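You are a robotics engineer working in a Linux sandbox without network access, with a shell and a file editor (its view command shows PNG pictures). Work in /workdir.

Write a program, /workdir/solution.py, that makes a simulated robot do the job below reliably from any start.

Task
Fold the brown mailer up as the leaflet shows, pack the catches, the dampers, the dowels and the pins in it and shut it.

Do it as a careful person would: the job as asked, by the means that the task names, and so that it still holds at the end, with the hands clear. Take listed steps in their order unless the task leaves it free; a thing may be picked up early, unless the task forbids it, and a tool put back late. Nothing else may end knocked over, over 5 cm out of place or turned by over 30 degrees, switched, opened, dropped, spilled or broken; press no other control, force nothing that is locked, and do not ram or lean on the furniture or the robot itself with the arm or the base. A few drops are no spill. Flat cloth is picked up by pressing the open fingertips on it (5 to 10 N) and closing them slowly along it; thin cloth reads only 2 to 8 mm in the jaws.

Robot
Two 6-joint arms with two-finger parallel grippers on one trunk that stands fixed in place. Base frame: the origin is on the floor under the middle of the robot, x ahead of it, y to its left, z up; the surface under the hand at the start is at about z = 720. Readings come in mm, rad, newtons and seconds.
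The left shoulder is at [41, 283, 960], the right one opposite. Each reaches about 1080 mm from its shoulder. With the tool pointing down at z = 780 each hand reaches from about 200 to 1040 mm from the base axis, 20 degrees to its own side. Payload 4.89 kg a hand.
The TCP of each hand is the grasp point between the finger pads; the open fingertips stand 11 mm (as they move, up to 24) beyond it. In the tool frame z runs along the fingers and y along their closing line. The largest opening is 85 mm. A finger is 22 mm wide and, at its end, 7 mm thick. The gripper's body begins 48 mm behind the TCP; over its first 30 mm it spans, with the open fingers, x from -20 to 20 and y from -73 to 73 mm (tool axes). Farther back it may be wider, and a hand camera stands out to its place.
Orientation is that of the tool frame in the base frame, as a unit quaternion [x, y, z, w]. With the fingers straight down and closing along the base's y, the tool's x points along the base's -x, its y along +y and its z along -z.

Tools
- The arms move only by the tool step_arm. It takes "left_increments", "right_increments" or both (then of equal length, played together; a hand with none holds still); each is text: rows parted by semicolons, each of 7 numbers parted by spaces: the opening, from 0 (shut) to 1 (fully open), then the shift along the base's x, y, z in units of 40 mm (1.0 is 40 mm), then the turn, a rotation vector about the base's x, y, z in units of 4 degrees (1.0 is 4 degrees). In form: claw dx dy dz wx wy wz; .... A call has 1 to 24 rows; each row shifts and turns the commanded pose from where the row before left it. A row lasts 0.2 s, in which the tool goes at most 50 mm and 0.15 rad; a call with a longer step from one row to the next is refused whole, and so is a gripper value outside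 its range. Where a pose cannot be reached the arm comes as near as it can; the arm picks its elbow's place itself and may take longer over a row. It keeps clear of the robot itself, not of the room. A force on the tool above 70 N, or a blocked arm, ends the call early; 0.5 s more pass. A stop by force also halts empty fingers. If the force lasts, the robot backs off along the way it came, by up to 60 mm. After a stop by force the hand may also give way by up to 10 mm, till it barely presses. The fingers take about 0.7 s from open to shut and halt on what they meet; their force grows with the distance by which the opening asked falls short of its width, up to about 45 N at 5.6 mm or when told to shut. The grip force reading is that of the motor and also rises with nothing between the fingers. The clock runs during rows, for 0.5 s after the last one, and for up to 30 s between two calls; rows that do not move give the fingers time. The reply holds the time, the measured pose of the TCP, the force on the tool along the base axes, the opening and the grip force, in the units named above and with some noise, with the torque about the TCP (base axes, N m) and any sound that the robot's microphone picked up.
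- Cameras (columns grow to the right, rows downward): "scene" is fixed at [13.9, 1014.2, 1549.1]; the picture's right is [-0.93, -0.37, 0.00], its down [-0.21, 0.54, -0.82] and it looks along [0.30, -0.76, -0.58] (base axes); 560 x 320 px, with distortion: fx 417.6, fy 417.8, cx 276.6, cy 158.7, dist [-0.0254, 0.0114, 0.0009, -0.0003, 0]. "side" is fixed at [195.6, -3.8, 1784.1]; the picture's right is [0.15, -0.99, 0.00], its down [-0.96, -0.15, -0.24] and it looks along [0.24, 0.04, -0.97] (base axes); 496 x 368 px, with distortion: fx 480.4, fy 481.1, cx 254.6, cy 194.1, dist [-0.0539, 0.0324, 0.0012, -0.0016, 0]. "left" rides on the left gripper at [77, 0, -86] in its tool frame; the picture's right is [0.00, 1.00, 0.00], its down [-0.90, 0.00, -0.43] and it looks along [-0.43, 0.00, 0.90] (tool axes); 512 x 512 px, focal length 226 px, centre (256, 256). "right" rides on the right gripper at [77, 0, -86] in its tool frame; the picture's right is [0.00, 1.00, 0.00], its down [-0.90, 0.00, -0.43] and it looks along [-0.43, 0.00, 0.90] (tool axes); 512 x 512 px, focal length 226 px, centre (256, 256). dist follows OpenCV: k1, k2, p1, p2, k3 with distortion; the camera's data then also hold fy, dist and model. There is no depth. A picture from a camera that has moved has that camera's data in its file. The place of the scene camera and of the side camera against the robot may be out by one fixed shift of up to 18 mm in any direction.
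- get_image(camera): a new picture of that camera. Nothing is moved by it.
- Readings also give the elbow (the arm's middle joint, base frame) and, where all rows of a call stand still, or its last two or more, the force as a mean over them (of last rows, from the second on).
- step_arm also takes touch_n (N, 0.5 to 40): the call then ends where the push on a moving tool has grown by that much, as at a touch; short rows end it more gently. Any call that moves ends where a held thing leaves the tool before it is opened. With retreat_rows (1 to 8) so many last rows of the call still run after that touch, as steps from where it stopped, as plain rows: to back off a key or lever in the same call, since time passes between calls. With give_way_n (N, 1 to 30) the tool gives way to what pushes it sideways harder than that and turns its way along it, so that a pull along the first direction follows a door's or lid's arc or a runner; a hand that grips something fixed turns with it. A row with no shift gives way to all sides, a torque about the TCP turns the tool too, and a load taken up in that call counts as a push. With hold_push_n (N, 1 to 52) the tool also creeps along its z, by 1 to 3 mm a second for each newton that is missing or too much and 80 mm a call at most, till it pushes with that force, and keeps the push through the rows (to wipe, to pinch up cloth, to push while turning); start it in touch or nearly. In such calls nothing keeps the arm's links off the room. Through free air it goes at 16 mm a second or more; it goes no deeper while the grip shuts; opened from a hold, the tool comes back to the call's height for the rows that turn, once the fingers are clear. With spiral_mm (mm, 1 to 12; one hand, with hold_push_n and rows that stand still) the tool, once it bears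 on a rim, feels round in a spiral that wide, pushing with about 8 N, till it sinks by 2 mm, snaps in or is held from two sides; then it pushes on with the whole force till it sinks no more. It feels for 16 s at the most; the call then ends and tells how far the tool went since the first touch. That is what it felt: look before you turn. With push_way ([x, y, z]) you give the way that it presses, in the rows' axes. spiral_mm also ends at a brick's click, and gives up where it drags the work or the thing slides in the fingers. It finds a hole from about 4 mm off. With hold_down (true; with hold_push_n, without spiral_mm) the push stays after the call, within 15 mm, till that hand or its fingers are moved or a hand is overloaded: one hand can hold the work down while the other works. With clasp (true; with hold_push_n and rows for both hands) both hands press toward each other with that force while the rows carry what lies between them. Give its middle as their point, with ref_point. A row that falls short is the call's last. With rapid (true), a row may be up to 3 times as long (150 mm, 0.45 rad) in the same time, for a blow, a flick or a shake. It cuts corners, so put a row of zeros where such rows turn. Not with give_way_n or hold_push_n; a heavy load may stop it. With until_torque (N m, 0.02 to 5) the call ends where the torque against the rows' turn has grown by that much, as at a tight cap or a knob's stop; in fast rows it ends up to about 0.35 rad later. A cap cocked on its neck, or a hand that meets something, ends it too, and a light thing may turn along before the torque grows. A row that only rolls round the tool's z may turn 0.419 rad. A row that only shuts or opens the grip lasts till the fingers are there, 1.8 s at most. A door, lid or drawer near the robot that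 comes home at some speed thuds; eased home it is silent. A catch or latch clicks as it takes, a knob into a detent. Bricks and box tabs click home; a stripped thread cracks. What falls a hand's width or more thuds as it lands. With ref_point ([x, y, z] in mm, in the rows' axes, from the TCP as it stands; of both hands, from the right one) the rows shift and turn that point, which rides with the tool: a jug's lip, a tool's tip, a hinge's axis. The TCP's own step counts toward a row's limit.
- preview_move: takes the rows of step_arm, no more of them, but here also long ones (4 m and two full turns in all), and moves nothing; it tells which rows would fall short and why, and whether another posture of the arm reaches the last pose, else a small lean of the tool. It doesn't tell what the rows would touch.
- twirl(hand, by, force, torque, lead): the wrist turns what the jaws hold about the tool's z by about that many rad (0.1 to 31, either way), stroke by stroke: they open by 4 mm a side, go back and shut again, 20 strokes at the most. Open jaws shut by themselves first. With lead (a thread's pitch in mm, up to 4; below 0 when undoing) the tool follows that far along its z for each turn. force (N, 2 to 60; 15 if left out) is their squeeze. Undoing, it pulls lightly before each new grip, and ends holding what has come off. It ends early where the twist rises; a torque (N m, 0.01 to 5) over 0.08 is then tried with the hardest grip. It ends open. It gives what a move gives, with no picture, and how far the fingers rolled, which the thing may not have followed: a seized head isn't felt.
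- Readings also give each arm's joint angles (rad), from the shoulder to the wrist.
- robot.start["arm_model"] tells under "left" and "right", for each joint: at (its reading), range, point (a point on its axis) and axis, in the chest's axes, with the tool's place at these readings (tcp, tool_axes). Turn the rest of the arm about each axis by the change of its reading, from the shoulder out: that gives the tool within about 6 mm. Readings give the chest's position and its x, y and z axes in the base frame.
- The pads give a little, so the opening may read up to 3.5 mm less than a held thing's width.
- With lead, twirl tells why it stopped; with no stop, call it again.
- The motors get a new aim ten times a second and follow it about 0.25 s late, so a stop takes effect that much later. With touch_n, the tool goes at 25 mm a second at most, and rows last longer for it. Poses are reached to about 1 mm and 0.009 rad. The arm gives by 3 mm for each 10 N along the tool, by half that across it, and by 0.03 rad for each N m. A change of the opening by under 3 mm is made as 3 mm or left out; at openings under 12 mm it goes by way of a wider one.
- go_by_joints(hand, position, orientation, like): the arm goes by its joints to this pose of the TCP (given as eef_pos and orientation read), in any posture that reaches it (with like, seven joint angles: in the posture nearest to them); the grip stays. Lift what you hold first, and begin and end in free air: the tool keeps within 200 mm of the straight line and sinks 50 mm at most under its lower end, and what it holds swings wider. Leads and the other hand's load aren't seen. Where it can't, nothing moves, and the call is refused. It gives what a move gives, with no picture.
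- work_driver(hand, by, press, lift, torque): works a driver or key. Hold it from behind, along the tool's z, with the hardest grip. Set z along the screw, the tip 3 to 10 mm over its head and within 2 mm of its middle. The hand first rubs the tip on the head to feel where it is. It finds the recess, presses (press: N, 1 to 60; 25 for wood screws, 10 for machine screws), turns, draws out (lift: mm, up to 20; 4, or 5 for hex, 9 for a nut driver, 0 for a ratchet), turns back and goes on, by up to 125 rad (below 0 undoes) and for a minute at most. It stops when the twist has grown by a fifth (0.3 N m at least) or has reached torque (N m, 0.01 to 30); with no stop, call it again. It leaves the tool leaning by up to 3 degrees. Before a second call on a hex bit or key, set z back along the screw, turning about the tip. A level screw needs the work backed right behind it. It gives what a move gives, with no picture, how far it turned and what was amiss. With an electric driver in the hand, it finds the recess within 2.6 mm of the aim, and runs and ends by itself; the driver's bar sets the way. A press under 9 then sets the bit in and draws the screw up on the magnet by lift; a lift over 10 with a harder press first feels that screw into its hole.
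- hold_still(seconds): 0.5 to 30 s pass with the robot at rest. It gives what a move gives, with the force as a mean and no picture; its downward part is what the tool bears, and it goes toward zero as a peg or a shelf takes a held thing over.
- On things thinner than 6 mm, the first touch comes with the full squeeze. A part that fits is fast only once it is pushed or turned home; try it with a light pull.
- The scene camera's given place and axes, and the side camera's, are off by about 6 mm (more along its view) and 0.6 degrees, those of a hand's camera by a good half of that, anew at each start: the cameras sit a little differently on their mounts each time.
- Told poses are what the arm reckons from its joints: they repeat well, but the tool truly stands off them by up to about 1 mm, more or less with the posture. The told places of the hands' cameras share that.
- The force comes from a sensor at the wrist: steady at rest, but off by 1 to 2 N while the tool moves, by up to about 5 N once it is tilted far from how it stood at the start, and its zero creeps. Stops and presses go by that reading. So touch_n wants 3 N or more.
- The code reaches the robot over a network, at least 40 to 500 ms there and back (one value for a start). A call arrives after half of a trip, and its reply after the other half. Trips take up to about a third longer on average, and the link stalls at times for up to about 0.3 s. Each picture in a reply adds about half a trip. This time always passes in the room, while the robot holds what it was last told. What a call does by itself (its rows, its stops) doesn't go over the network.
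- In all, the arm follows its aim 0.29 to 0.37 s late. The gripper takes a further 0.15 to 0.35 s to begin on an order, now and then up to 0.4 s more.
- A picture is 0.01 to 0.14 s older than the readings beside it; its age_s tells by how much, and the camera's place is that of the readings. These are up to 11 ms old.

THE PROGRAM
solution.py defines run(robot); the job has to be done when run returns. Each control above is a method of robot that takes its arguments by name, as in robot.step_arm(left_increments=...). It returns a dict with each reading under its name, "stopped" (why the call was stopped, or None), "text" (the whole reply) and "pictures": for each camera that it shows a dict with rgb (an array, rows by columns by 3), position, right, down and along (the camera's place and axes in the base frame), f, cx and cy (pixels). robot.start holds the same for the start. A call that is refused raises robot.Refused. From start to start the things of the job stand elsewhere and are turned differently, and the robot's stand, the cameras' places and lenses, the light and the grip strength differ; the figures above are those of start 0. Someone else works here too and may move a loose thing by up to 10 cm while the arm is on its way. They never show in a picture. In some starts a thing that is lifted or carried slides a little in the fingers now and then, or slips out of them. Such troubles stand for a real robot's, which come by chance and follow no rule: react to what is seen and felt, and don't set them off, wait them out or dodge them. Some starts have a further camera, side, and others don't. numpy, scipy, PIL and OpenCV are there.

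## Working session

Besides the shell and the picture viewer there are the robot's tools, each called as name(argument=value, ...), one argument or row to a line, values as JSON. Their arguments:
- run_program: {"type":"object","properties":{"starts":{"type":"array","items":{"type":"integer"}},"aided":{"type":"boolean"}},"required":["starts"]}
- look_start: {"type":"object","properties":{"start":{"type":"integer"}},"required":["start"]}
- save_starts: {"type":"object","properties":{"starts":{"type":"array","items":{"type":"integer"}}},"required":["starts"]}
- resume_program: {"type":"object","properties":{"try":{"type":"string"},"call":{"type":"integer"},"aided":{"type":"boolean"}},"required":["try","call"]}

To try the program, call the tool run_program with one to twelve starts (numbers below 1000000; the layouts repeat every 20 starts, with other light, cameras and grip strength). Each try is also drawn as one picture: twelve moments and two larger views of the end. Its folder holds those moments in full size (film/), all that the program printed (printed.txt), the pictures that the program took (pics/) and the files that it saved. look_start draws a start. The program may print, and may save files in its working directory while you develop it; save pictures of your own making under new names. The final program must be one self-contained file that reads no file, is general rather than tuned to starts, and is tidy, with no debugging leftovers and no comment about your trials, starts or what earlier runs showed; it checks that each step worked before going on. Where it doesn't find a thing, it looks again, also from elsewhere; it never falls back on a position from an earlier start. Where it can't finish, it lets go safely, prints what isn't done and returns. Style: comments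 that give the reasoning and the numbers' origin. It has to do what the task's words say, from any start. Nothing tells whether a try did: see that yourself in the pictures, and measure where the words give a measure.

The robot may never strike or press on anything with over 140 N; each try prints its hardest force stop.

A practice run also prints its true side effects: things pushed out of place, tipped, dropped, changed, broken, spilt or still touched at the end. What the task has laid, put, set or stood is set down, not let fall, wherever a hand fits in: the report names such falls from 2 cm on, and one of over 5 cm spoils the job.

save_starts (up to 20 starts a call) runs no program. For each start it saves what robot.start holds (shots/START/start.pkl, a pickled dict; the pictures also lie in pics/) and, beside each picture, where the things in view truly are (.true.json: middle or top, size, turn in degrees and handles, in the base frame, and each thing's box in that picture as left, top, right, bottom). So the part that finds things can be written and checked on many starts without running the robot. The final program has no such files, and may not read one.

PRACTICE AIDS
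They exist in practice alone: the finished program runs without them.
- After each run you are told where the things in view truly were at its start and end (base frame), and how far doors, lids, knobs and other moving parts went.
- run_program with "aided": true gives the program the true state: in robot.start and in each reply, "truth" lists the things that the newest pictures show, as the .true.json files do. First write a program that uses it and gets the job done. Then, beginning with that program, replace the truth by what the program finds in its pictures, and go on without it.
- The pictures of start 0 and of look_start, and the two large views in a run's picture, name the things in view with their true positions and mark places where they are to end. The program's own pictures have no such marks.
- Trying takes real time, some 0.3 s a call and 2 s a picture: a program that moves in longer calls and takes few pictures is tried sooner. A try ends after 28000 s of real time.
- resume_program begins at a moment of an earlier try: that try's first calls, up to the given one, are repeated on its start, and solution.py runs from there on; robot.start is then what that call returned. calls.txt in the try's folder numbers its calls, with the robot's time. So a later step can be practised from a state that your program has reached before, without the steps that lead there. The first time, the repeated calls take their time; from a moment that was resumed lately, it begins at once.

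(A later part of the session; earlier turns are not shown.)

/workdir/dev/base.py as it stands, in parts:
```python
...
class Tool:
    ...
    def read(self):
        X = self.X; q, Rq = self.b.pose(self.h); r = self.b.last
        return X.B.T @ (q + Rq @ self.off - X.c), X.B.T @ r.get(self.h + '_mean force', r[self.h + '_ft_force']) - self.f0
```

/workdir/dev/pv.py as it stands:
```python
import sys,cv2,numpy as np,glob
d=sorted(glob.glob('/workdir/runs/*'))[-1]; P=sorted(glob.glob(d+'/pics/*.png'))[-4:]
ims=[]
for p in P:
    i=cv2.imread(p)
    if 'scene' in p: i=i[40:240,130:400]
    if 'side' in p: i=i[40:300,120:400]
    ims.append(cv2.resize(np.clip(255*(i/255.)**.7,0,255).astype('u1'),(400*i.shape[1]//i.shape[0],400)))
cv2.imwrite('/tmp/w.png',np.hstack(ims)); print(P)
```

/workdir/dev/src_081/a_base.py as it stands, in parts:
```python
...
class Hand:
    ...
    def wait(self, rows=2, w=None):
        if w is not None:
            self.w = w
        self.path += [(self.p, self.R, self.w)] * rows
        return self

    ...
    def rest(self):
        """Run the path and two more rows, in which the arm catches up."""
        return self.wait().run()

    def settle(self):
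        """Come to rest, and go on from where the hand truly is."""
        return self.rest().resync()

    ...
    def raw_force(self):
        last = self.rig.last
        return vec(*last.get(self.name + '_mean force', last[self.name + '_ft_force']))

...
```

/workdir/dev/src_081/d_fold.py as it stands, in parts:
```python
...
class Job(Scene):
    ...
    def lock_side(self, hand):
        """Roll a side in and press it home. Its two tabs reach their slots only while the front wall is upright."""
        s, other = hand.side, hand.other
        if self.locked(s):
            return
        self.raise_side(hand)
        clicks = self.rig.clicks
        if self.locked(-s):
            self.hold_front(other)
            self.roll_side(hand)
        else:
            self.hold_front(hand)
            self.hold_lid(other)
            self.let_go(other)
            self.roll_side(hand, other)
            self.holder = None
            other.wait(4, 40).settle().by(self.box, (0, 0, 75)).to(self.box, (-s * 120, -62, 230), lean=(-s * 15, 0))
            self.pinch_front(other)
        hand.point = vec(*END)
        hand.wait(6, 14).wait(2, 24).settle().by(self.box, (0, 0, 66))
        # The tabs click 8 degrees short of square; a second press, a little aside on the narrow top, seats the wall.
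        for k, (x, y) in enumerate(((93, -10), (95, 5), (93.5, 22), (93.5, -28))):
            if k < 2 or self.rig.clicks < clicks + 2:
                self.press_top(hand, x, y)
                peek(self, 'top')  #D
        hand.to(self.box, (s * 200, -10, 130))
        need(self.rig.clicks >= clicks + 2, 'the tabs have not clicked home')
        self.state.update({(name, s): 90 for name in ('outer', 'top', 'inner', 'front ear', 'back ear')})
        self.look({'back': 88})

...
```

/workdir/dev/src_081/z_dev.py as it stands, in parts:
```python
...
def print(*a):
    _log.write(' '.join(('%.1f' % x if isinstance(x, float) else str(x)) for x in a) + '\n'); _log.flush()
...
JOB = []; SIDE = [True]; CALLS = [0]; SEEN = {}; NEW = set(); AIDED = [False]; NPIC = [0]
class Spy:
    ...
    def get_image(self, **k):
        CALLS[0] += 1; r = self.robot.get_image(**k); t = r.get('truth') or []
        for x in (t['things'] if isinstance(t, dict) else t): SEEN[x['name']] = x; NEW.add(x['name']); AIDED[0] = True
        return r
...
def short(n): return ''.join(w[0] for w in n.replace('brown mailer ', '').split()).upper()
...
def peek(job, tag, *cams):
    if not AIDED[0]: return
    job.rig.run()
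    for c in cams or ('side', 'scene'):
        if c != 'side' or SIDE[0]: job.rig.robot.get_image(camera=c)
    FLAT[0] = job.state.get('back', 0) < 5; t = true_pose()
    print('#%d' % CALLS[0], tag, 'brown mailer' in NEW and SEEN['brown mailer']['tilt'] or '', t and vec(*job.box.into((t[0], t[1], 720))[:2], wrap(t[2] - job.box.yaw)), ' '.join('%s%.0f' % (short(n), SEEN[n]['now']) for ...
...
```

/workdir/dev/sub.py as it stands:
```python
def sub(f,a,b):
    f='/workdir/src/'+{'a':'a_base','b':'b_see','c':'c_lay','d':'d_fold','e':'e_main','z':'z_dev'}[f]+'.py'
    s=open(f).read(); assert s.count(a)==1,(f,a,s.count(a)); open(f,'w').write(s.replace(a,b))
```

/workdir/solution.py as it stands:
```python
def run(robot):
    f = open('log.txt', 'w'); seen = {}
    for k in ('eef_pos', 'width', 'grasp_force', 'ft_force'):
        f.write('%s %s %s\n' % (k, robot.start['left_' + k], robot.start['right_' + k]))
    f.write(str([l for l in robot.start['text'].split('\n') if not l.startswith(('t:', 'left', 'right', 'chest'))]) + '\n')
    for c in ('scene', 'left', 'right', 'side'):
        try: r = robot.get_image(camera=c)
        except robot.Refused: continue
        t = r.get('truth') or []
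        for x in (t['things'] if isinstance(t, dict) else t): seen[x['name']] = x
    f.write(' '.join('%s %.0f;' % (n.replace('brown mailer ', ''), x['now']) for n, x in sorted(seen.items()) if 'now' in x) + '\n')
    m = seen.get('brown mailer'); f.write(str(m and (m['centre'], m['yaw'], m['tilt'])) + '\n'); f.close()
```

```bash
cd /workdir; cat $(ls -d runs/* | tail -1)/log.txt; python3 dev/pv.py; grep -h -A7 "r clamp" runs/07[0-9]_*/log.txt | grep -v "^--" | cut -c1-150 | head -70
```

```text
eef_pos [440.7, 37.2, 765.6] [455.8, -98.4, 749.4]
width 2.9 9.6
grasp_force 30.0 18.7
ft_force [1.0, -1.0, 2.4] [-2.5, 1.6, 0.5]
[]
back wall 91; front wall 88; left back ear 86; left front ear 88; left outer wall 39; left wall top 4; right back ear 90; right front ear 90; right inner wall 113; right outer wall 90; right wall top 67;
([496.0, -4.0, 722.0], -90.0, 1)
['/workdir/runs/090_start150/pics/197_scene.png', '/workdir/runs/090_start150/pics/198_left.png', '/workdir/runs/090_start150/pics/199_right.png', '/workdir/runs/090_start150/pics/200_side.png']
  r clamp [-0.6  0.2 -0.3] F [-1. -1.  2.] 9.5
#119 clamp  [-1.2  2.2  0.6] FW82 RIW107 RWT73
  l front wall [0.3 1.1 0.8] F [-0. -0.  1.] 3.0
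NOTE #125 ['heard: click, click']
  r top [-0.6  0.6  7.8] F [ 0. -4. 20.] 0.0
#128 top  [-0.5  0.1  0.1] FW90 LOW37 RIW92 RWT87
  r top [-0.1 -0.5 10.1] F [ 0. -6. 24.] 0.0
#133 top  [-0.5  0.1  0.1] 
  r clamp [-0.4  0.4 -0.6] F [ 1. -1.  2.] 9.2
#169 clamp  [-1.   3.9  0.5] FW82 L1 RIW109 RWT71
  l front wall [-0.1  0.9  0.9] F [-2.  3.  1.] 3.2
NOTE #175 ['heard: click, click']
  r top [-0.9  0.2  7.6] F [-1. -4. 20.] 0.0
#178 top  [-0.5  0.1  0.2] FW90 LOW38 RIW92 RWT88
  r top [-1.2  0.2  9.8] F [-0. -5. 24.] 0.0
#183 top  [-0.5  0.1  0.2] 
  r clamp [-0.4 -0.5  1.1] F [1. 0. 3.] 9.1
#167 clamp  [0.2 3.1 0.1] FW82 RIW110 RWT70
  l front wall [-0.   0.9  1.3] F [2. 1. 0.] 3.1
NOTE #173 ['heard: click, click']
  r top [-0.5  1.3  8.2] F [-0. -2. 21.] 0.0
#176 top  [ 0.2 -1.  -0.5] FW90 RIW90 RWT89
  r top [-1.2  0.8 10.5] F [-0. -3. 23.] 0.0
#181 top  [ 0.2 -1.  -0.5] 
  r clamp [-0.2  0.2 -0. ] F [-0. -1.  3.] 9.4
#165 clamp  [-1.   3.7  0.1] FW82 L1 RIW109 RWT71
  l front wall [0.1 1.1 0.5] F [2. 1. 1.] 3.1
NOTE #171 ['heard: click, click']
  r top [-1.1  0.4  7.8] F [-2. -3. 18.] 0.0
#174 top  [-0.9 -0.6 -0.1] FW90 RIW96 RWT83
  r top [-0.4  0.6  9.7] F [ 0. -1. 22.] 0.0
#179 top  [-0.6 -0.6 -0.2] RIW94 RWT86
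  r clamp [-0.9 -0.3  0.2] F [ 0. -1.  6.] 9.4
#144 clamp  [-1.4  5.5 -0.1] FW82 L1 RIW110 RWT70
  l front wall [-0.2  1.5  0.7] F [-2.  1.  1.] 2.9
NOTE #150 ['heard: click, click']
  r top [-0.4  0.5  8.2] F [-0. -2. 20.] 0.0
#153 top  [-1.1 -0.4  0.4] FW90 LOW40 RIW97 RWT82
  r top [-0.7  0.4  9.9] F [ 1. -2. 23.] 0.0
#158 top  [-1.1 -0.4  0.4] RIW94 RWT87
  r clamp [-0.4  0.   0.6] F [ 2. -1.  3.] 9.1
#150 clamp  [-0.3  5.9 -0.5] FW82 RIW110 RWT70 TF-2
  l front wall [-0.2  1.1  0.1] F [-1.  2. -1.] 3.2
NOTE #156 ['heard: click, click']
  r top [-0.6  0.3  7.8] F [-0. -2. 19.] 0.0
#159 top  [-1.2 -0.1  0. ] FW91 RIW96 RWT84
  r top [-1.5  0.1  9.5] F [-1. -3. 24.] 0.0
#164 top  [-1.2 -0.1  0. ] RIW93 RWT87
  r clamp [-0.1 -1.1  0.7] F [ 2. -2.  4.] 9.3
#173 clamp  [-0.5  4.8 -0.2] FW82 RIW111 RWT69 TF-2
  l front wall [-0.6  1.3  0.6] F [-0. -0.  2.] 3.9
NOTE #179 ['heard: click, click']
  r top [-0.8  0.7  7.7] F [ 0. -3. 20.] 0.0
#182 top  [-0.7  0.6 -0.1] FW90 RIW94 RWT85
  r top [-1.  -0.2 10. ] F [-0. -5. 25.] 0.0
#187 top  [-0.7  0.6 -0.1] 
```

View /tmp/w.png

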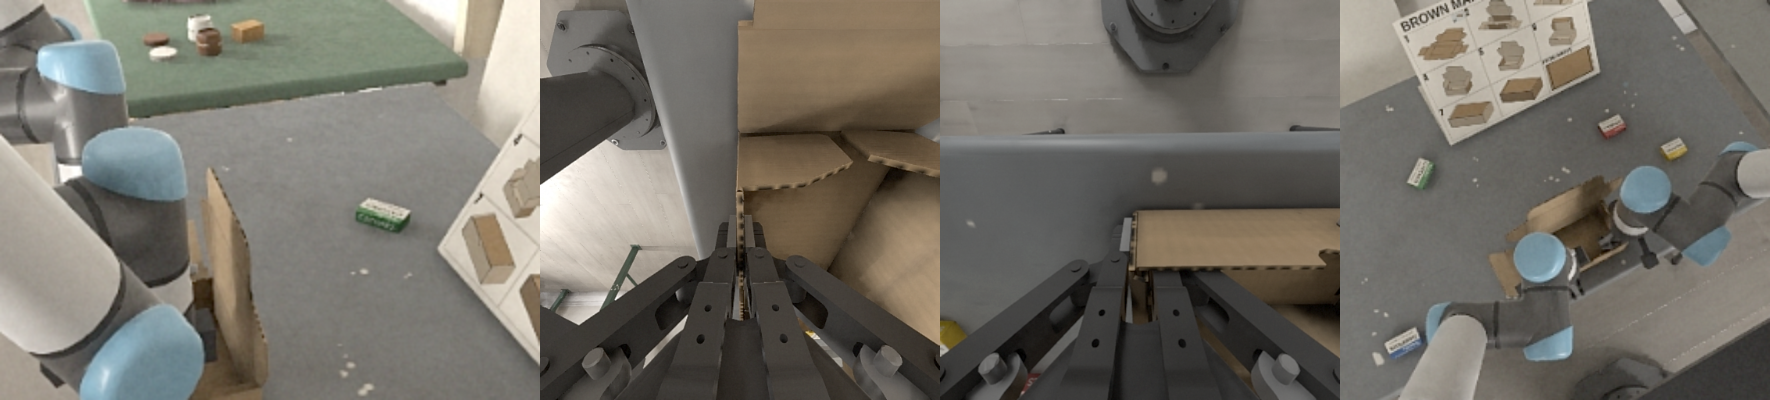

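resume_program(
  try="084_start150",
  call=160,
  aided=true,
)

```text
start 150: the program ran to its end; ended at 460 s after 4 calls; force stops 0; side effects: wr box front is still touched; picture: runs/091_start150/film.png
truly, at the start (base frame, mm): brown mailer middle [555.0, 110.0, 721.0], turned -120.0 degrees; catches middle [816.0, 227.0, 729.0], turned 131.0 degrees; brown mailer inside top [558.0, 108.0, 723.0], turned -120.0 degrees; dampers middle [476.0, 379.0, 729.0], turned 97.0 degrees; dowels middle [687.0, -183.0, 729.0], turned 16.0 degrees; pins middle [575.0, -169.0, 729.0], turned 33.0 degrees; brown mailer left inner wall middle [649.0, 272.0, 721.0], turned to 0.0 degrees (shut 90.0, open 0.0); brown mailer left wall top middle [633.0, 246.0, 721.0], turned to 0.0 degrees (shut 90.0, open 0.0); brown mailer left front ear middle [545.0, 253.0, 721.0], turned to -0.0 degrees (shut 90.0, open 0.0); brown mailer left outer wall middle [618.0, 219.0, 721.0], turned to -0.0 degrees (shut 90.0, open 0.0); brown mailer left back ear middle [683.0, 172.0, 721.0], turned to 0.0 degrees (shut 90.0, open 0.0); brown mailer right back ear middle [564.0, -33.0, 721.0], turned to 0.0 degrees (shut 90.0, open 0.0); brown mailer right inner wall middle [461.0, -52.0, 721.0], turned to 0.0 degrees (shut 90.0, open 0.0); brown mailer right lid wing middle [641.0, -64.0, 721.0], turned to 0.0 degrees (shut 90.0, open 0.0); brown mailer right wall top middle [476.0, -26.0, 721.0], turned to 0.0 degrees (shut 90.0, open 0.0); brown mailer front wall middle [484.0, 151.0, 721.0], turned to 0.0 degrees (shut 90.0, open 0.0)
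truly, at the end (base frame, mm): brown mailer middle [493.0, -5.0, 722.0], turned -91.0 degrees; catches middle [816.0, 227.0, 729.0], turned 131.0 degrees; brown mailer inside top [497.0, -5.0, 723.0], turned -91.0 degrees; dampers middle [477.0, 412.0, 729.0], turned 90.0 degrees; dowels middle [716.0, -229.0, 729.0], turned 90.0 degrees; pins middle [596.0, -329.0, 729.0], turned 90.0 degrees; brown mailer right inner wall middle [493.0, -111.0, 781.0], turned to 68.1 degrees (shut 90.0, open 0.0); brown mailer front wall middle [440.0, -4.0, 750.0], turned to 89.6 degrees (shut 90.0, open 0.0); brown mailer left front ear middle [464.0, 92.0, 749.0], turned to 88.0 degrees (shut 90.0, open 0.0); brown mailer right wall top middle [492.0, -137.0, 769.0], turned to 40.6 degrees (shut 90.0, open 0.0); brown mailer right front ear middle [462.0, -101.0, 749.0], turned to 86.5 degrees (shut 90.0, open 0.0); brown mailer right outer wall middle [492.0, -120.0, 744.0], turned to 51.9 degrees (shut 90.0, open 0.0); brown mailer right back ear middle [536.0, -102.0, 755.0], turned to 85.5 degrees (shut 90.0, open 0.0); brown mailer left outer wall middle [495.0, 115.0, 739.0], turned to 38.8 degrees (shut 90.0, open 0.0); brown mailer left back ear middle [539.0, 92.0, 755.0], turned to 86.1 degrees (shut 90.0, open 0.0); brown mailer right lid wing middle [593.0, -113.0, 820.0], turned to 0.1 degrees (shut 90.0, open 0.0)
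truly, parts that move: brown mailer left inner wall turns from 90 (shut) to 0 (open) degrees: 0 at the start, 0 to 0 on the way, 0 at the end; brown mailer left wall top turns from 90 (shut) to 0 (open) degrees: 0 at the start, 0 to 4.5 on the way, 4.5 at the end; brown mailer left front ear turns from 90 (shut) to 0 (open) degrees: -0 at the start, -0 to 88 on the way, 88 at the end; brown mailer left outer wall turns from 90 (shut) to 0 (open) degrees: -0 at the start, -0 to 38.8 on the way, 38.8 at the end; brown mailer left back ear turns from 90 (shut) to 0 (open) degrees: 0 at the start, 0 to 86.4 on the way, 86.1 at the end; brown mailer right back ear turns from 90 (shut) to 0 (open) degrees: 0 at the start, 0 to 85.5 on the way, 85.5 at the end; brown mailer right inner wall turns from 90 (shut) to 0 (open) degrees: 0 at the start, 0 to 113.4 on the way, 68.1 at the end; brown mailer right lid wing turns from 90 (shut) to 0 (open) degrees: 0 at the start, 0 to 0.1 on the way, 0.1 at the end
```

resume_program(
  try="084_start150",
  call=159,
  aided=true,
)

```text
start 150: the program ran to its end; ended at 457 s after 4 calls; force stops 0; side effects: wr box front is still touched; wr box right inner is still touched; picture: runs/092_start150/film.png
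truly, at the start (base frame, mm): brown mailer middle [555.0, 110.0, 721.0], turned -120.0 degrees; catches middle [816.0, 227.0, 729.0], turned 131.0 degrees; brown mailer inside top [558.0, 108.0, 723.0], turned -120.0 degrees; dampers middle [476.0, 379.0, 729.0], turned 97.0 degrees; dowels middle [687.0, -183.0, 729.0], turned 16.0 degrees; pins middle [575.0, -169.0, 729.0], turned 33.0 degrees; brown mailer left inner wall middle [649.0, 272.0, 721.0], turned to 0.0 degrees (shut 90.0, open 0.0); brown mailer left wall top middle [633.0, 246.0, 721.0], turned to 0.0 degrees (shut 90.0, open 0.0); brown mailer left front ear middle [545.0, 253.0, 721.0], turned to -0.0 degrees (shut 90.0, open 0.0); brown mailer left outer wall middle [618.0, 219.0, 721.0], turned to -0.0 degrees (shut 90.0, open 0.0); brown mailer left back ear middle [683.0, 172.0, 721.0], turned to 0.0 degrees (shut 90.0, open 0.0); brown mailer right back ear middle [564.0, -33.0, 721.0], turned to 0.0 degrees (shut 90.0, open 0.0); brown mailer right inner wall middle [461.0, -52.0, 721.0], turned to 0.0 degrees (shut 90.0, open 0.0); brown mailer right lid wing middle [641.0, -64.0, 721.0], turned to 0.0 degrees (shut 90.0, open 0.0); brown mailer right wall top middle [476.0, -26.0, 721.0], turned to 0.0 degrees (shut 90.0, open 0.0); brown mailer front wall middle [484.0, 151.0, 721.0], turned to 0.0 degrees (shut 90.0, open 0.0)
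truly, at the end (base frame, mm): brown mailer middle [494.0, -5.0, 722.0], turned -91.0 degrees; catches middle [816.0, 227.0, 729.0], turned 131.0 degrees; brown mailer inside top [498.0, -5.0, 723.0], turned -91.0 degrees; dampers middle [477.0, 412.0, 729.0], turned 90.0 degrees; dowels middle [716.0, -229.0, 729.0], turned 90.0 degrees; pins middle [596.0, -329.0, 729.0], turned 90.0 degrees; brown mailer right front ear middle [462.0, -99.0, 748.0], turned to 89.5 degrees (shut 90.0, open 0.0); brown mailer right outer wall middle [493.0, -103.0, 750.0], turned to 89.4 degrees (shut 90.0, open 0.0); brown mailer right inner wall middle [493.0, -93.0, 753.0], turned to 106.4 degrees (shut 90.0, open 0.0); brown mailer front wall middle [440.0, -4.0, 750.0], turned to 89.7 degrees (shut 90.0, open 0.0); brown mailer right wall top middle [493.0, -100.0, 778.0], turned to 64.9 degrees (shut 90.0, open 0.0); brown mailer left front ear middle [464.0, 91.0, 748.0], turned to 88.0 degrees (shut 90.0, open 0.0); brown mailer left outer wall middle [495.0, 115.0, 739.0], turned to 38.8 degrees (shut 90.0, open 0.0); brown mailer left back ear middle [529.0, 92.0, 751.0], turned to 86.2 degrees (shut 90.0, open 0.0); brown mailer left wall top middle [495.0, 139.0, 759.0], turned to 4.5 degrees (shut 90.0, open 0.0); brown mailer back wall middle [552.0, -5.0, 749.0], turned to 81.4 degrees (shut 90.0, open 0.0)
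truly, parts that move: brown mailer left inner wall turns from 90 (shut) to 0 (open) degrees: 0 at the start, 0 to 0 on the way, 0 at the end; brown mailer left wall top turns from 90 (shut) to 0 (open) degrees: 0 at the start, 0 to 4.5 on the way, 4.5 at the end; brown mailer left front ear turns from 90 (shut) to 0 (open) degrees: -0 at the start, -0 to 88 on the way, 88 at the end; brown mailer left outer wall turns from 90 (shut) to 0 (open) degrees: -0 at the start, -0 to 38.8 on the way, 38.8 at the end; brown mailer left back ear turns from 90 (shut) to 0 (open) degrees: 0 at the start, 0 to 86.4 on the way, 86.2 at the end; brown mailer right back ear turns from 90 (shut) to 0 (open) degrees: 0 at the start, 0 to 0 on the way, 0 at the end; brown mailer right inner wall turns from 90 (shut) to 0 (open) degrees: 0 at the start, 0 to 113.4 on the way, 106.4 at the end; brown mailer right lid wing turns from 90 (shut) to 0 (open) degrees: 0 at the start, 0 to 0 on the way, 0 at the end
```

```bash
cd /workdir; cat $(ls -d runs/* | tail -1)/log.txt; python3 dev/pv.py
```

```text
eef_pos [439.9, 37.1, 764.5] [456.7, -98.4, 749.9]
width 2.9 24.1
grasp_force 29.8 0.4
ft_force [-0.4, -1.8, 0.2] [-0.4, 1.3, 0.6]
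[]
back wall 81; front wall 90; left back ear 86; left front ear 88; left outer wall 39; left wall top 4; right front ear 90; right inner wall 106; right outer wall 89; right wall top 65;
([494.0, -5.0, 722.0], -91.0, 0)
['/workdir/runs/092_start150/pics/199_scene.png', '/workdir/runs/092_start150/pics/200_left.png', '/workdir/runs/092_start150/pics/201_right.png', '/workdir/runs/092_start150/pics/202_side.png']
```

View /tmp/w.png

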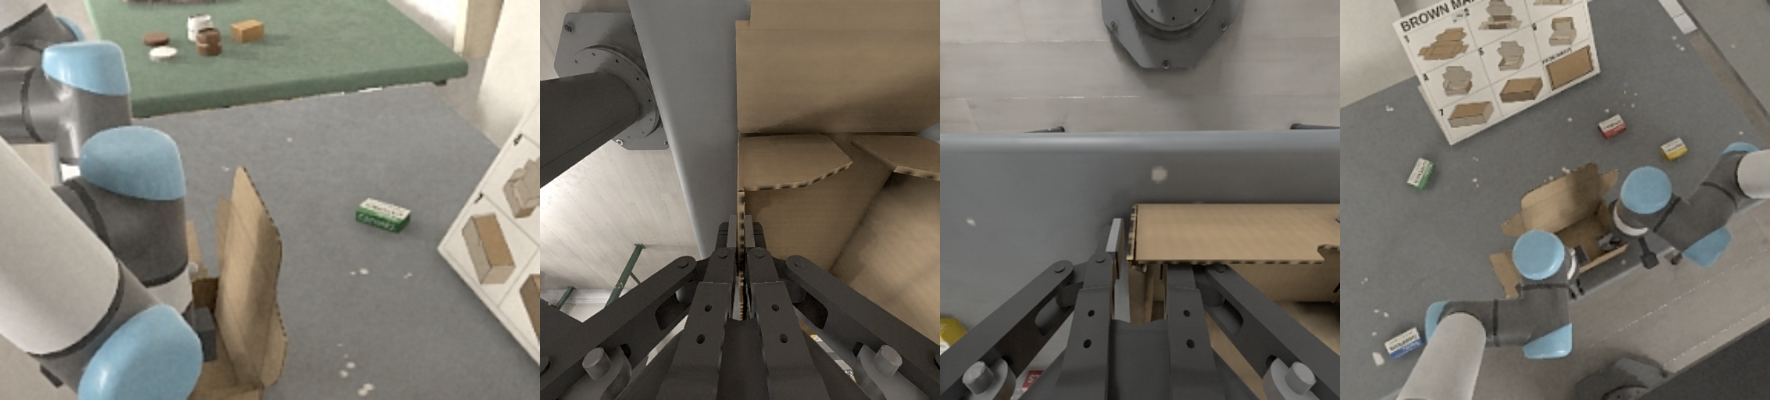

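resume_program(
  try="084_start150",
  call=155,
  aided=true,
)

```text
start 150: the program ran to its end; ended at 440 s after 4 calls; force stops 0; side effects: wr box lid is still touched; wr box flap is still touched; wr box right side is still touched; wr box right inner is still touched; picture: runs/093_start150/film.png
truly, at the start (base frame, mm): brown mailer middle [555.0, 110.0, 721.0], turned -120.0 degrees; catches middle [816.0, 227.0, 729.0], turned 131.0 degrees; brown mailer inside top [558.0, 108.0, 723.0], turned -120.0 degrees; dampers middle [476.0, 379.0, 729.0], turned 97.0 degrees; dowels middle [687.0, -183.0, 729.0], turned 16.0 degrees; pins middle [575.0, -169.0, 729.0], turned 33.0 degrees; brown mailer left inner wall middle [649.0, 272.0, 721.0], turned to 0.0 degrees (shut 90.0, open 0.0); brown mailer left wall top middle [633.0, 246.0, 721.0], turned to 0.0 degrees (shut 90.0, open 0.0); brown mailer left front ear middle [545.0, 253.0, 721.0], turned to -0.0 degrees (shut 90.0, open 0.0); brown mailer left outer wall middle [618.0, 219.0, 721.0], turned to -0.0 degrees (shut 90.0, open 0.0); brown mailer left back ear middle [683.0, 172.0, 721.0], turned to 0.0 degrees (shut 90.0, open 0.0); brown mailer right back ear middle [564.0, -33.0, 721.0], turned to 0.0 degrees (shut 90.0, open 0.0); brown mailer right inner wall middle [461.0, -52.0, 721.0], turned to 0.0 degrees (shut 90.0, open 0.0); brown mailer right lid wing middle [641.0, -64.0, 721.0], turned to 0.0 degrees (shut 90.0, open 0.0); brown mailer right wall top middle [476.0, -26.0, 721.0], turned to 0.0 degrees (shut 90.0, open 0.0); brown mailer front wall middle [484.0, 151.0, 721.0], turned to 0.0 degrees (shut 90.0, open 0.0)
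truly, at the end (base frame, mm): brown mailer middle [498.0, -4.0, 722.0], turned -91.0 degrees; catches middle [816.0, 227.0, 729.0], turned 131.0 degrees; brown mailer inside top [502.0, -4.0, 724.0], turned -91.0 degrees; dowels middle [716.0, -229.0, 729.0], turned 90.0 degrees; pins middle [596.0, -329.0, 729.0], turned 90.0 degrees; brown mailer right front ear middle [463.0, -99.0, 752.0], turned to 89.7 degrees (shut 90.0, open 0.0); brown mailer right outer wall middle [497.0, -102.0, 750.0], turned to 90.2 degrees (shut 90.0, open 0.0); brown mailer right inner wall middle [497.0, -96.0, 753.0], turned to 114.0 degrees (shut 90.0, open 0.0); brown mailer right wall top middle [498.0, -99.0, 779.0], turned to 65.9 degrees (shut 90.0, open 0.0); brown mailer tuck flap middle [548.0, -5.0, 905.0], turned to -1.4 degrees (shut 90.0, open 0.0); brown mailer lid middle [550.0, -5.0, 829.0], turned to 1.0 degrees (shut 90.0, open 0.0); brown mailer left lid wing middle [551.0, 102.0, 830.0], turned to 0.1 degrees (shut 90.0, open 0.0); brown mailer front wall middle [440.0, -4.0, 750.0], turned to 81.7 degrees (shut 90.0, open 0.0); brown mailer right lid wing middle [548.0, -112.0, 830.0], turned to 0.1 degrees (shut 90.0, open 0.0); brown mailer back wall middle [552.0, -5.0, 749.0], turned to 91.5 degrees (shut 90.0, open 0.0); brown mailer left back ear middle [529.0, 92.0, 748.0], turned to 86.9 degrees (shut 90.0, open 0.0)
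truly, parts that move: brown mailer left inner wall turns from 90 (shut) to 0 (open) degrees: 0 at the start, 0 to 9.2 on the way, 6.9 at the end; brown mailer left wall top turns from 90 (shut) to 0 (open) degrees: 0 at the start, 0 to 8.9 on the way, 4.5 at the end; brown mailer left front ear turns from 90 (shut) to 0 (open) degrees: -0 at the start, -0.3 to 167.6 on the way, 88.1 at the end; brown mailer left outer wall turns from 90 (shut) to 0 (open) degrees: -0 at the start, -0.2 to 71.1 on the way, 39.7 at the end; brown mailer left back ear turns from 90 (shut) to 0 (open) degrees: 0 at the start, 0 to 163.8 on the way, 86.9 at the end; brown mailer right back ear turns from 90 (shut) to 0 (open) degrees: 0 at the start, -0.1 to 163.8 on the way, 89.7 at the end; brown mailer right inner wall turns from 90 (shut) to 0 (open) degrees: 0 at the start, 0 to 114 on the way, 114 at the end; brown mailer right lid wing turns from 90 (shut) to 0 (open) degrees: 0 at the start, 0 to 0.1 on the way, 0.1 at the end
```

```bash
cd /workdir; cat $(ls -d runs/* | tail -1)/log.txt; python3 dev/pv.py; ls runs/*/cp_7.pkl | tail -12; cat src/mk.py
```

```text
eef_pos [548.7, 45.5, 895.7] [455.9, -98.3, 749.0]
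width 3.2 9.3
grasp_force 29.8 18.3
ft_force [0.4, 0.6, 0.9] [-1.3, -0.9, 0.1]
[]
back wall 92; front wall 82; left back ear 87; left lid wing 0; lid 1; right back ear 90; right front ear 90; right inner wall 114; right lid wing 0; right outer wall 90; right wall top 66; tuck flap -1;
([498.0, -4.0, 722.0], -91.0, 1)
['/workdir/runs/093_start150/pics/194_scene.png', '/workdir/runs/093_start150/pics/195_left.png', '/workdir/runs/093_start150/pics/196_right.png', '/workdir/runs/093_start150/pics/197_side.png']
runs/064_start46/cp_7.pkl
runs/064_start49/cp_7.pkl
runs/064_start50/cp_7.pkl
runs/064_start58/cp_7.pkl
runs/065_start50/cp_7.pkl
runs/071_start61/cp_7.pkl
runs/071_start63/cp_7.pkl
runs/071_start64/cp_7.pkl
runs/071_start65/cp_7.pkl
runs/071_start66/cp_7.pkl
runs/071_start69/cp_7.pkl
runs/077_start119/cp_7.pkl
# mk.py [final] | [from RUN STAGE] [to STAGE]
import sys,glob,pickle,base64,zlib,re,py_compile
a=sys.argv[1:]; P='/workdir/src/'
s=''.join(open(f).read() for f in sorted(glob.glob(P+'[a-e]_*.py')))
if 'final' in a: s=''.join(l for l in s.splitlines(True) if not l.rstrip().endswith('#D'))
else:
    s+=open(P+'z_dev.py').read()+'TRUTHPTS = %r\n'%{k:tuple(map(float,v.round(1))) for k,v in pickle.load(open('/workdir/dev/truthpts.pkl','rb')).items()}
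    r=None
    if 'from' in a:
        run,i=a[a.index('from')+1:][:2]; d=sorted(glob.glob('/workdir/runs/%s*'%run))[-1]; raw=open(d+'/cp_%s.pkl'%i,'rb').read()
        r=(int(i),base64.b64encode(zlib.compress(raw))); print('resume',d.split('/')[-1],'call',pickle.loads(raw)[0])
    s+='RESUME = %r\nSTOP = %d\n'%(r,int(a[a.index('to')+1]) if 'to' in a else 99)
open('/workdir/solution.py','w').write(s); py_compile.compile('/workdir/solution.py',doraise=True)
```

View /tmp/w.png

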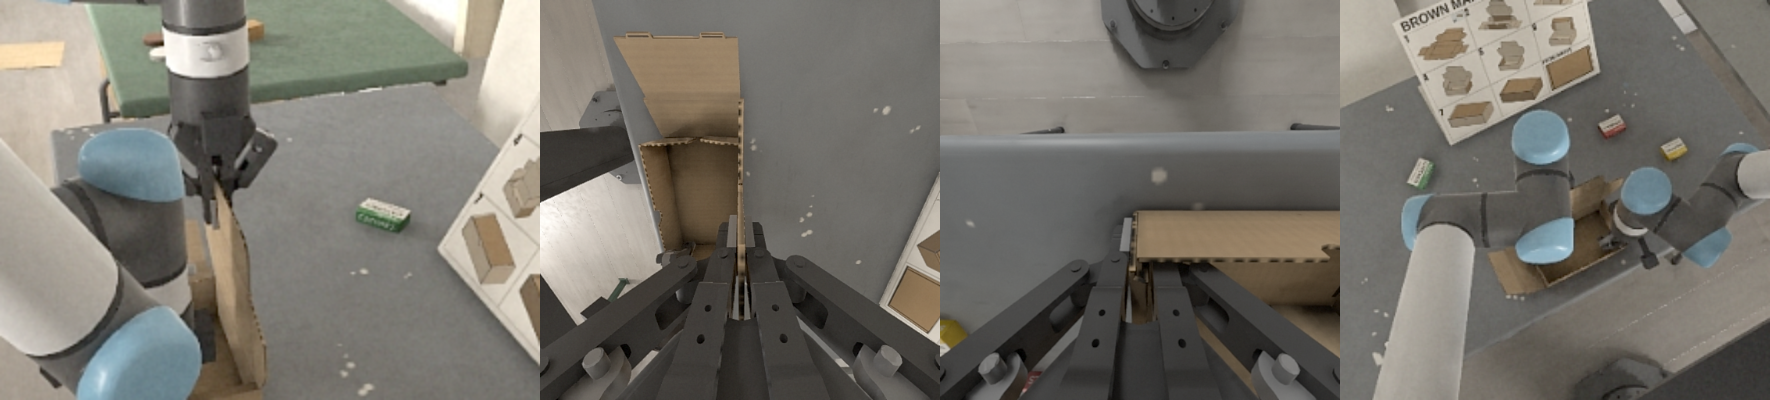

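```bash
cd /workdir; for r in 152 153 154; do echo $r; awk '{print $1, $2-p, $4; p=$2}' runs/084_start$r/calls.txt | awk '$2>9 && $3=="step_arm" {print}' | tr '\n' ';'; echo; done; awk 'NR>=145 && NR<=162 {printf "%s:%.1f ", $1, $2-p} {p=$2}' runs/084_start150/calls.txt
```

```text
152
124 10.8 step_arm;150 10.7 step_arm;
153

154

145:0.2 146:2.5 147:6.3 148:5.7 149:3.2 150:1.0 151:2.9 152:2.6 153:5.7 154:11.3 155:1.5 156:3.0 157:4.1 158:5.9 159:3.6 160:2.9 161:3.8 162:1.5 
```

```bash
cd /workdir; awk 'NR>=118 && NR<=134 {printf "%s:%.1f ", $1, $2-p} {p=$2}' runs/084_start152/calls.txt
```

```text
118:3.2 119:4.6 120:2.2 121:0.2 122:0.2 123:4.6 124:10.8 125:2.6 126:1.6 127:2.8 128:1.6 129:1.0 130:5.6 131:1.8 132:2.2 133:0.1 134:5.9 
```

resume_program(
  try="084_start152",
  call=129,
  aided=true,
)

```text
start 152: the program ran to its end; ended at 341 s after 4 calls; force stops 0; side effects: wr box front is still touched; wr box left inner is still touched; picture: runs/094_start152/film.png
truly, at the start (base frame, mm): brown mailer middle [611.0, -15.0, 721.0], turned -150.0 degrees; catches middle [594.0, 239.0, 729.0], turned -106.0 degrees; brown mailer inside top [613.0, -18.0, 723.0], turned -150.0 degrees; dampers middle [602.0, 359.0, 729.0], turned 73.0 degrees; dowels middle [710.0, -419.0, 729.0], turned -111.0 degrees; pins middle [501.0, -247.0, 729.0], turned 111.0 degrees; brown mailer tuck flap middle [729.0, -221.0, 721.0], turned to -0.0 degrees (shut 90.0, open 0.0); brown mailer left front ear middle [675.0, 113.0, 721.0], turned to -0.0 degrees (shut 90.0, open 0.0); brown mailer front wall middle [571.0, 56.0, 721.0], turned to 0.0 degrees (shut 90.0, open 0.0); brown mailer right lid wing middle [599.0, -209.0, 721.0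], turned to 0.0 degrees (shut 90.0, open 0.0); brown mailer lid middle [691.0, -155.0, 721.0], turned to -0.0 degrees (shut 90.0, open 0.0); brown mailer left outer wall middle [721.0, 48.0, 721.0], turned to -0.0 degrees (shut 90.0, open 0.0); brown mailer right front ear middle [469.0, -4.0, 721.0], turned to -0.0 degrees (shut 90.0, open 0.0); brown mailer left wall top middle [748.0, 63.0, 721.0], turned to 0.0 degrees (shut 90.0, open 0.0); brown mailer right back ear middle [548.0, -143.0, 721.0], turned to 0.0 degrees (shut 90.0, open 0.0); brown mailer left inner wall middle [774.0, 78.0, 721.0], turned to 0.0 degrees (shut 90.0, open 0.0)
truly, at the end (base frame, mm): brown mailer middle [532.0, -11.0, 747.0], turned -91.0 degrees; catches middle [709.0, 296.0, 729.0], turned -90.0 degrees; brown mailer inside top [537.0, -11.0, 747.0], turned -91.0 degrees; dampers middle [629.0, 397.0, 729.0], turned 90.0 degrees; dowels middle [710.0, -419.0, 729.0], turned -111.0 degrees; pins middle [548.0, -424.0, 729.0], turned 91.0 degrees; brown mailer front wall middle [489.0, -10.0, 799.0], turned to 71.7 degrees (shut 90.0, open 0.0); brown mailer left inner wall middle [537.0, 176.0, 751.0], turned to 1.6 degrees (shut 90.0, open 0.0); brown mailer left wall top middle [536.0, 146.0, 749.0], turned to 1.6 degrees (shut 90.0, open 0.0); brown mailer right front ear middle [511.0, -107.0, 794.0], turned to 86.1 degrees (shut 90.0, open 0.0); brown mailer left outer wall middle [535.0, 115.0, 748.0], turned to 1.6 degrees (shut 90.0, open 0.0); brown mailer right outer wall middle [538.0, -131.0, 762.0], turned to 38.7 degrees (shut 90.0, open 0.0); brown mailer right wall top middle [547.0, -155.0, 779.0], turned to 3.5 degrees (shut 90.0, open 0.0); brown mailer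 right back ear middle [590.0, -109.0, 754.0], turned to 85.2 degrees (shut 90.0, open 0.0); brown mailer left front ear middle [514.0, 86.0, 795.0], turned to 87.0 degrees (shut 90.0, open 0.0); brown mailer back wall middle [604.0, -12.0, 735.0], turned to 56.8 degrees (shut 90.0, open 0.0)
truly, parts that move: brown mailer tuck flap turns from 90 (shut) to 0 (open) degrees: -0 at the start, -0 to -0 on the way, 0 at the end; brown mailer left front ear turns from 90 (shut) to 0 (open) degrees: -0 at the start, -0.5 to 166.4 on the way, 87 at the end; brown mailer front wall turns from 90 (shut) to 0 (open) degrees: 0 at the start, -0.7 to 94.4 on the way, 71.7 at the end; brown mailer right lid wing turns from 90 (shut) to 0 (open) degrees: 0 at the start, 0 to 0.1 on the way, 0.1 at the end; brown mailer lid turns from 90 (shut) to 0 (open) degrees: -0 at the start, -0.4 to 0.8 on the way, -0.4 at the end; brown mailer left outer wall turns from 90 (shut) to 0 (open) degrees: -0 at the start, -0.2 to 2.5 on the way, 1.6 at the end; brown mailer right front ear turns from 90 (shut) to 0 (open) degrees: -0 at the start, -0.5 to 163.9 on the way, 86.1 at the end; brown mailer left wall top turns from 90 (shut) to 0 (open) degrees: 0 at the start, 0 to 1.6 on the way, 1.6 at the end
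```

```bash
cd /workdir; cat $(ls -d runs/* | tail -1)/log.txt
```

```text
eef_pos [511.3, 207.0, 745.5] [490.2, -43.2, 806.0]
width 0.0 3.1
grasp_force 28.8 31.4
ft_force [-1.0, -1.2, 0.3] [1.7, 0.7, 0.3]
[]
back wall 57; front wall 72; left front ear 87; left inner wall 2; left outer wall 2; left wall top 2; right back ear 85; right front ear 86; right outer wall 39; right wall top 4;
([532.0, -11.0, 747.0], -91.0, 28)
```

```bash
cd /workdir
cat dev/sub.py; python3 - <<'E'
exec(open('/workdir/dev/sub.py').read())
sub('d',"""        hand.wait(6, 14).wait(2, 24).settle().by(self.box, (0, 0, 66))
""","""        peek(self, 'pinched', 'side', 'right', 'left')  #D
        hand.wait(6, 14)
        peek(self, 'open14', 'side', 'right', 'left')  #D
        hand.wait(2, 24).settle().by(self.box, (0, 0, 66))
        peek(self, 'up', 'side', 'right', 'left')  #D
""")
E
python3 src/mk.py from 071_start61 7 to 9
```

```text
def sub(f,a,b):
    f='/workdir/src/'+{'a':'a_base','b':'b_see','c':'c_lay','d':'d_fold','e':'e_main','z':'z_dev'}[f]+'.py'
    s=open(f).read(); assert s.count(a)==1,(f,a,s.count(a)); open(f,'w').write(s.replace(a,b))
resume 071_start61 call 96
```

resume_program(
  try="071_start61",
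  call=96,
  aided=true,
)

```text
start 61: the program ran to its end; ended at 447 s after 93 calls; force stops 0; side effects: wr box front is still touched; picture: runs/095_start61/film.png
truly, at the start (base frame, mm): brown mailer middle [507.0, -3.0, 721.0], turned -88.0 degrees; catches middle [620.0, 397.0, 729.0], turned 134.0 degrees; brown mailer inside top [511.0, -3.0, 723.0], turned -88.0 degrees; dampers middle [739.0, 194.0, 729.0], turned -147.0 degrees; dowels middle [759.0, -211.0, 729.0], turned 106.0 degrees; pins middle [666.0, -372.0, 729.0], turned 55.0 degrees; brown mailer right back ear middle [591.0, -119.0, 721.0], turned to 0.0 degrees (shut 90.0, open 0.0); brown mailer right lid wing middle [672.0, -105.0, 721.0], turned to 0.0 degrees (shut 90.0, open 0.0); brown mailer right inner wall middle [512.0, -190.0, 721.0], turned to 0.0 degrees (shut 90.0, open 0.0); brown mailer right wall top middle [512.0, -159.0, 721.0], turned to 0.0 degrees (shut 90.0, open 0.0); brown mailer right outer wall middle [511.0, -129.0, 721.0], turned to -0.0 degrees (shut 90.0, open 0.0); brown mailer left inner wall middle [501.0, 184.0, 721.0], turned to 0.0 degrees (shut 90.0, open 0.0); brown mailer left wall top middle [502.0, 154.0, 721.0], turned to 0.0 degrees (shut 90.0, open 0.0); brown mailer left back ear middle [584.0, 118.0, 721.0], turned to 0.0 degrees (shut 90.0, open 0.0); brown mailer left outer wall middle [503.0, 123.0, 721.0], turned to -0.0 degrees (shut 90.0, open 0.0); brown mailer left lid wing middle [666.0, 109.0, 721.0], turned to 0.0 degrees (shut 90.0, open 0.0)
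truly, at the end (base frame, mm): brown mailer middle [487.0, 2.0, 722.0], turned -90.0 degrees; catches middle [620.0, 397.0, 729.0], turned 134.0 degrees; brown mailer inside top [491.0, 2.0, 723.0], turned -90.0 degrees; dampers middle [739.0, 194.0, 729.0], turned -147.0 degrees; dowels middle [759.0, -211.0, 729.0], turned 106.0 degrees; pins middle [666.0, -372.0, 729.0], turned 55.0 degrees; brown mailer front wall middle [433.0, 2.0, 749.0], turned to 90.1 degrees (shut 90.0, open 0.0); brown mailer right inner wall middle [487.0, -90.0, 750.0], turned to 91.2 degrees (shut 90.0, open 0.0); brown mailer right wall top middle [487.0, -94.0, 777.0], turned to 88.1 degrees (shut 90.0, open 0.0); brown mailer right outer wall middle [487.0, -97.0, 749.0], turned to 89.5 degrees (shut 90.0, open 0.0); brown mailer right back ear middle [518.0, -94.0, 748.0], turned to 89.5 degrees (shut 90.0, open 0.0); brown mailer back wall middle [541.0, 2.0, 749.0], turned to 89.4 degrees (shut 90.0, open 0.0); brown mailer lid middle [542.0, 2.0, 829.0], turned to 0.6 degrees (shut 90.0, open 0.0); brown mailer left front ear middle [457.0, 97.0, 748.0], turned to 89.5 degrees (shut 90.0, open 0.0); brown mailer right lid wing middle [542.0, -105.0, 830.0], turned to 0.1 degrees (shut 90.0, open 0.0); brown mailer left inner wall middle [487.0, 93.0, 749.0], turned to 87.4 degrees (shut 90.0, open 0.0)
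truly, parts that move: brown mailer right back ear turns from 90 (shut) to 0 (open) degrees: 0 at the start, -0.1 to 163.3 on the way, 89.5 at the end; brown mailer right lid wing turns from 90 (shut) to 0 (open) degrees: 0 at the start, 0 to 0.1 on the way, 0.1 at the end; brown mailer right inner wall turns from 90 (shut) to 0 (open) degrees: 0 at the start, 0 to 109.4 on the way, 91.2 at the end; brown mailer right wall top turns from 90 (shut) to 0 (open) degrees: 0 at the start, 0 to 99.3 on the way, 88.1 at the end; brown mailer right outer wall turns from 90 (shut) to 0 (open) degrees: -0 at the start, -0.2 to 90.5 on the way, 89.5 at the end; brown mailer left inner wall turns from 90 (shut) to 0 (open) degrees: 0 at the start, 0 to 108.1 on the way, 87.4 at the end; brown mailer left wall top turns from 90 (shut) to 0 (open) degrees: 0 at the start, 0 to 98.5 on the way, 91.8 at the end; brown mailer left back ear turns from 90 (shut) to 0 (open) degrees: 0 at the start, 0 to 161 on the way, 89.5 at the end
```

```bash
cd /workdir; cat $(ls -d runs/* | tail -1)/log.txt
```

```text
== 7 locking the right side at call 97
sag 50.8
  l lid [-0.1  1.   3.9] F [-1. -1.  8.] 2.7
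#106 look [490.9 -14.1 -90.7] ag 0.98 [ 1.2 -1.1  0.3] Fr67 Ba90 Lfe89 Lbe83 Lo43 Rfe88 Rbe86 Ro39 | BW88 LBE84 LFE89
NOTE #112 ['r8 (right hand): the held thing left the tool]
#115 deeper  [-1.3  2.2  0.1] FW86 RBE90 RFE90 RIW28 ROW90 RWT99
  r  [0.4 0.7 1.3] F [-0.  0.  5.] 61.2
  r clamp [-0.9  0.3 -0. ] F [-2. -1.  6.] 9.1
#120 clamp  [-1.2  1.1  0.8] FW82 RIW109 RWT71
  l front wall [-0.6  0.3  1.3] F [1. 0. 2.] 3.0
#126 pinched  [-0.7  1.1  0.3] BW85 FW90 LOW38 RIW106 RWT74
#130 open14  [-0.3  0.1 -0.3] BW82 RIW104 RWT75
#135 up  [-0.3  0.  -0.3] 
NOTE #137 ['heard: click, click']
  r top [-1.1  0.5  7.6] F [-1. -2. 20.] 0.0
#140 top  [-0.1 -0.7 -0. ] RIW91 RWT88
  r top [-1.1  0.3 10. ] F [-0. -2. 23.] 0.0
#145 top  [-0.1 -1.  -0.3] 
#147 look [488.9 -15.2 -90.9] ag 0.94 [ 1.1 -1.   0.1]  | BW88
== 8 locking the left side at call 147
#152 look [489.8 -15.2 -90.9] ag 0.93 [1.5 0.  0.2]  
  r front wall [-0.7 -0.2  0.7] F [ 0. -0.  2.] 2.7
#157 look [485.6   0.3 -90. ] ag 0.97 [ 1.7 -1.4 -0.1]  
  l deeper [-1.7  0.8  0.2] F [-5. -1.  4.] 31.2
  l clamp [-0.6  1.   0.9] F [-2. -1.  5.] 9.1
#165 clamp  [-0.1  1.5 -0.2] LBE90 LIW108 LOW90 LWT72
#168 pinched  [-0.   1.5 -0.2] 
#172 open14  [-1.4  1.3  0.1] LIW102 LWT77
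#177 up  [-1.4  1.3  0.1] 
NOTE #179 ['heard: click, click']
  l top [2.3 0.7 6.7] F [ 4. -2. 18.] 0.0
#182 top  [-1.4  1.3  0.1] LIW92 LWT87
  l top [1.  0.3 9.7] F [-0. -3. 22.] 0.0
#187 top  [-1.4  1.3  0.1] LIW87 LWT92
#189 look [485.    0.7 -90.4] ag 0.92 [ 1.1 -2.  -0.4]  
== 9 packing the catches at call 189
```

```bash
cd /workdir; cat > dev/adhoc.py <<'E'
# adhoc.py BODYFILE : dev build whose run() is the given body, with job, left, right, show() ready
import subprocess,sys
subprocess.run(['python3','/workdir/src/mk.py'],check=True)
body=open(sys.argv[1]).read()
open('/workdir/solution.py','a').write('''
def run(robot):
    robot = Spy(robot); job = Job(robot); JOB.append(job); left, right = job.hands; rig = job.rig; AIDED[0] = True
    try: robot.get_image(camera='side')
    except robot.Refused: SIDE[0] = False
    def show(tag):
        rig.run()
        for c in ('side', 'right', 'left', 'scene'):
            if c != 'side' or SIDE[0]: robot.get_image(camera=c)
        m = SEEN['brown mailer']
        print(tag, m['centre'], m['yaw'], m['tilt'], ' '.join('%s%.1f' % (short(n), SEEN[n]['now']) for n in sorted(NEW) if 'now' in SEEN[n] and abs(SEEN[n]['now'] - LASTTRU.get(n, 0)) > .7), '| F', left.raw_force(), right.raw_force(), left.width, right.width); LASTTRU.update({n: SEEN[n].get('now', 0) for n in NEW})
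    try:
'''+''.join('        '+l for l in body.splitlines(True))+'''
    except Exception: print(traceback.format_exc()[-900:])
''')
E
cat > /tmp/b.py <<'E'
right.w = 0; left.w = 0
show('start'); z0 = right.at(BASE)[2]; print(z0)
for k in range(3):
    right.by(BASE, (0, 0, -3), speed=5).rest(); show('down'); print(right.at(BASE)[2])
right.wait(6, 14); show('14')
right.wait(2, 24).settle(); show('24')
E
python3 dev/adhoc.py /tmp/b.py
```

```text
(no output)
```

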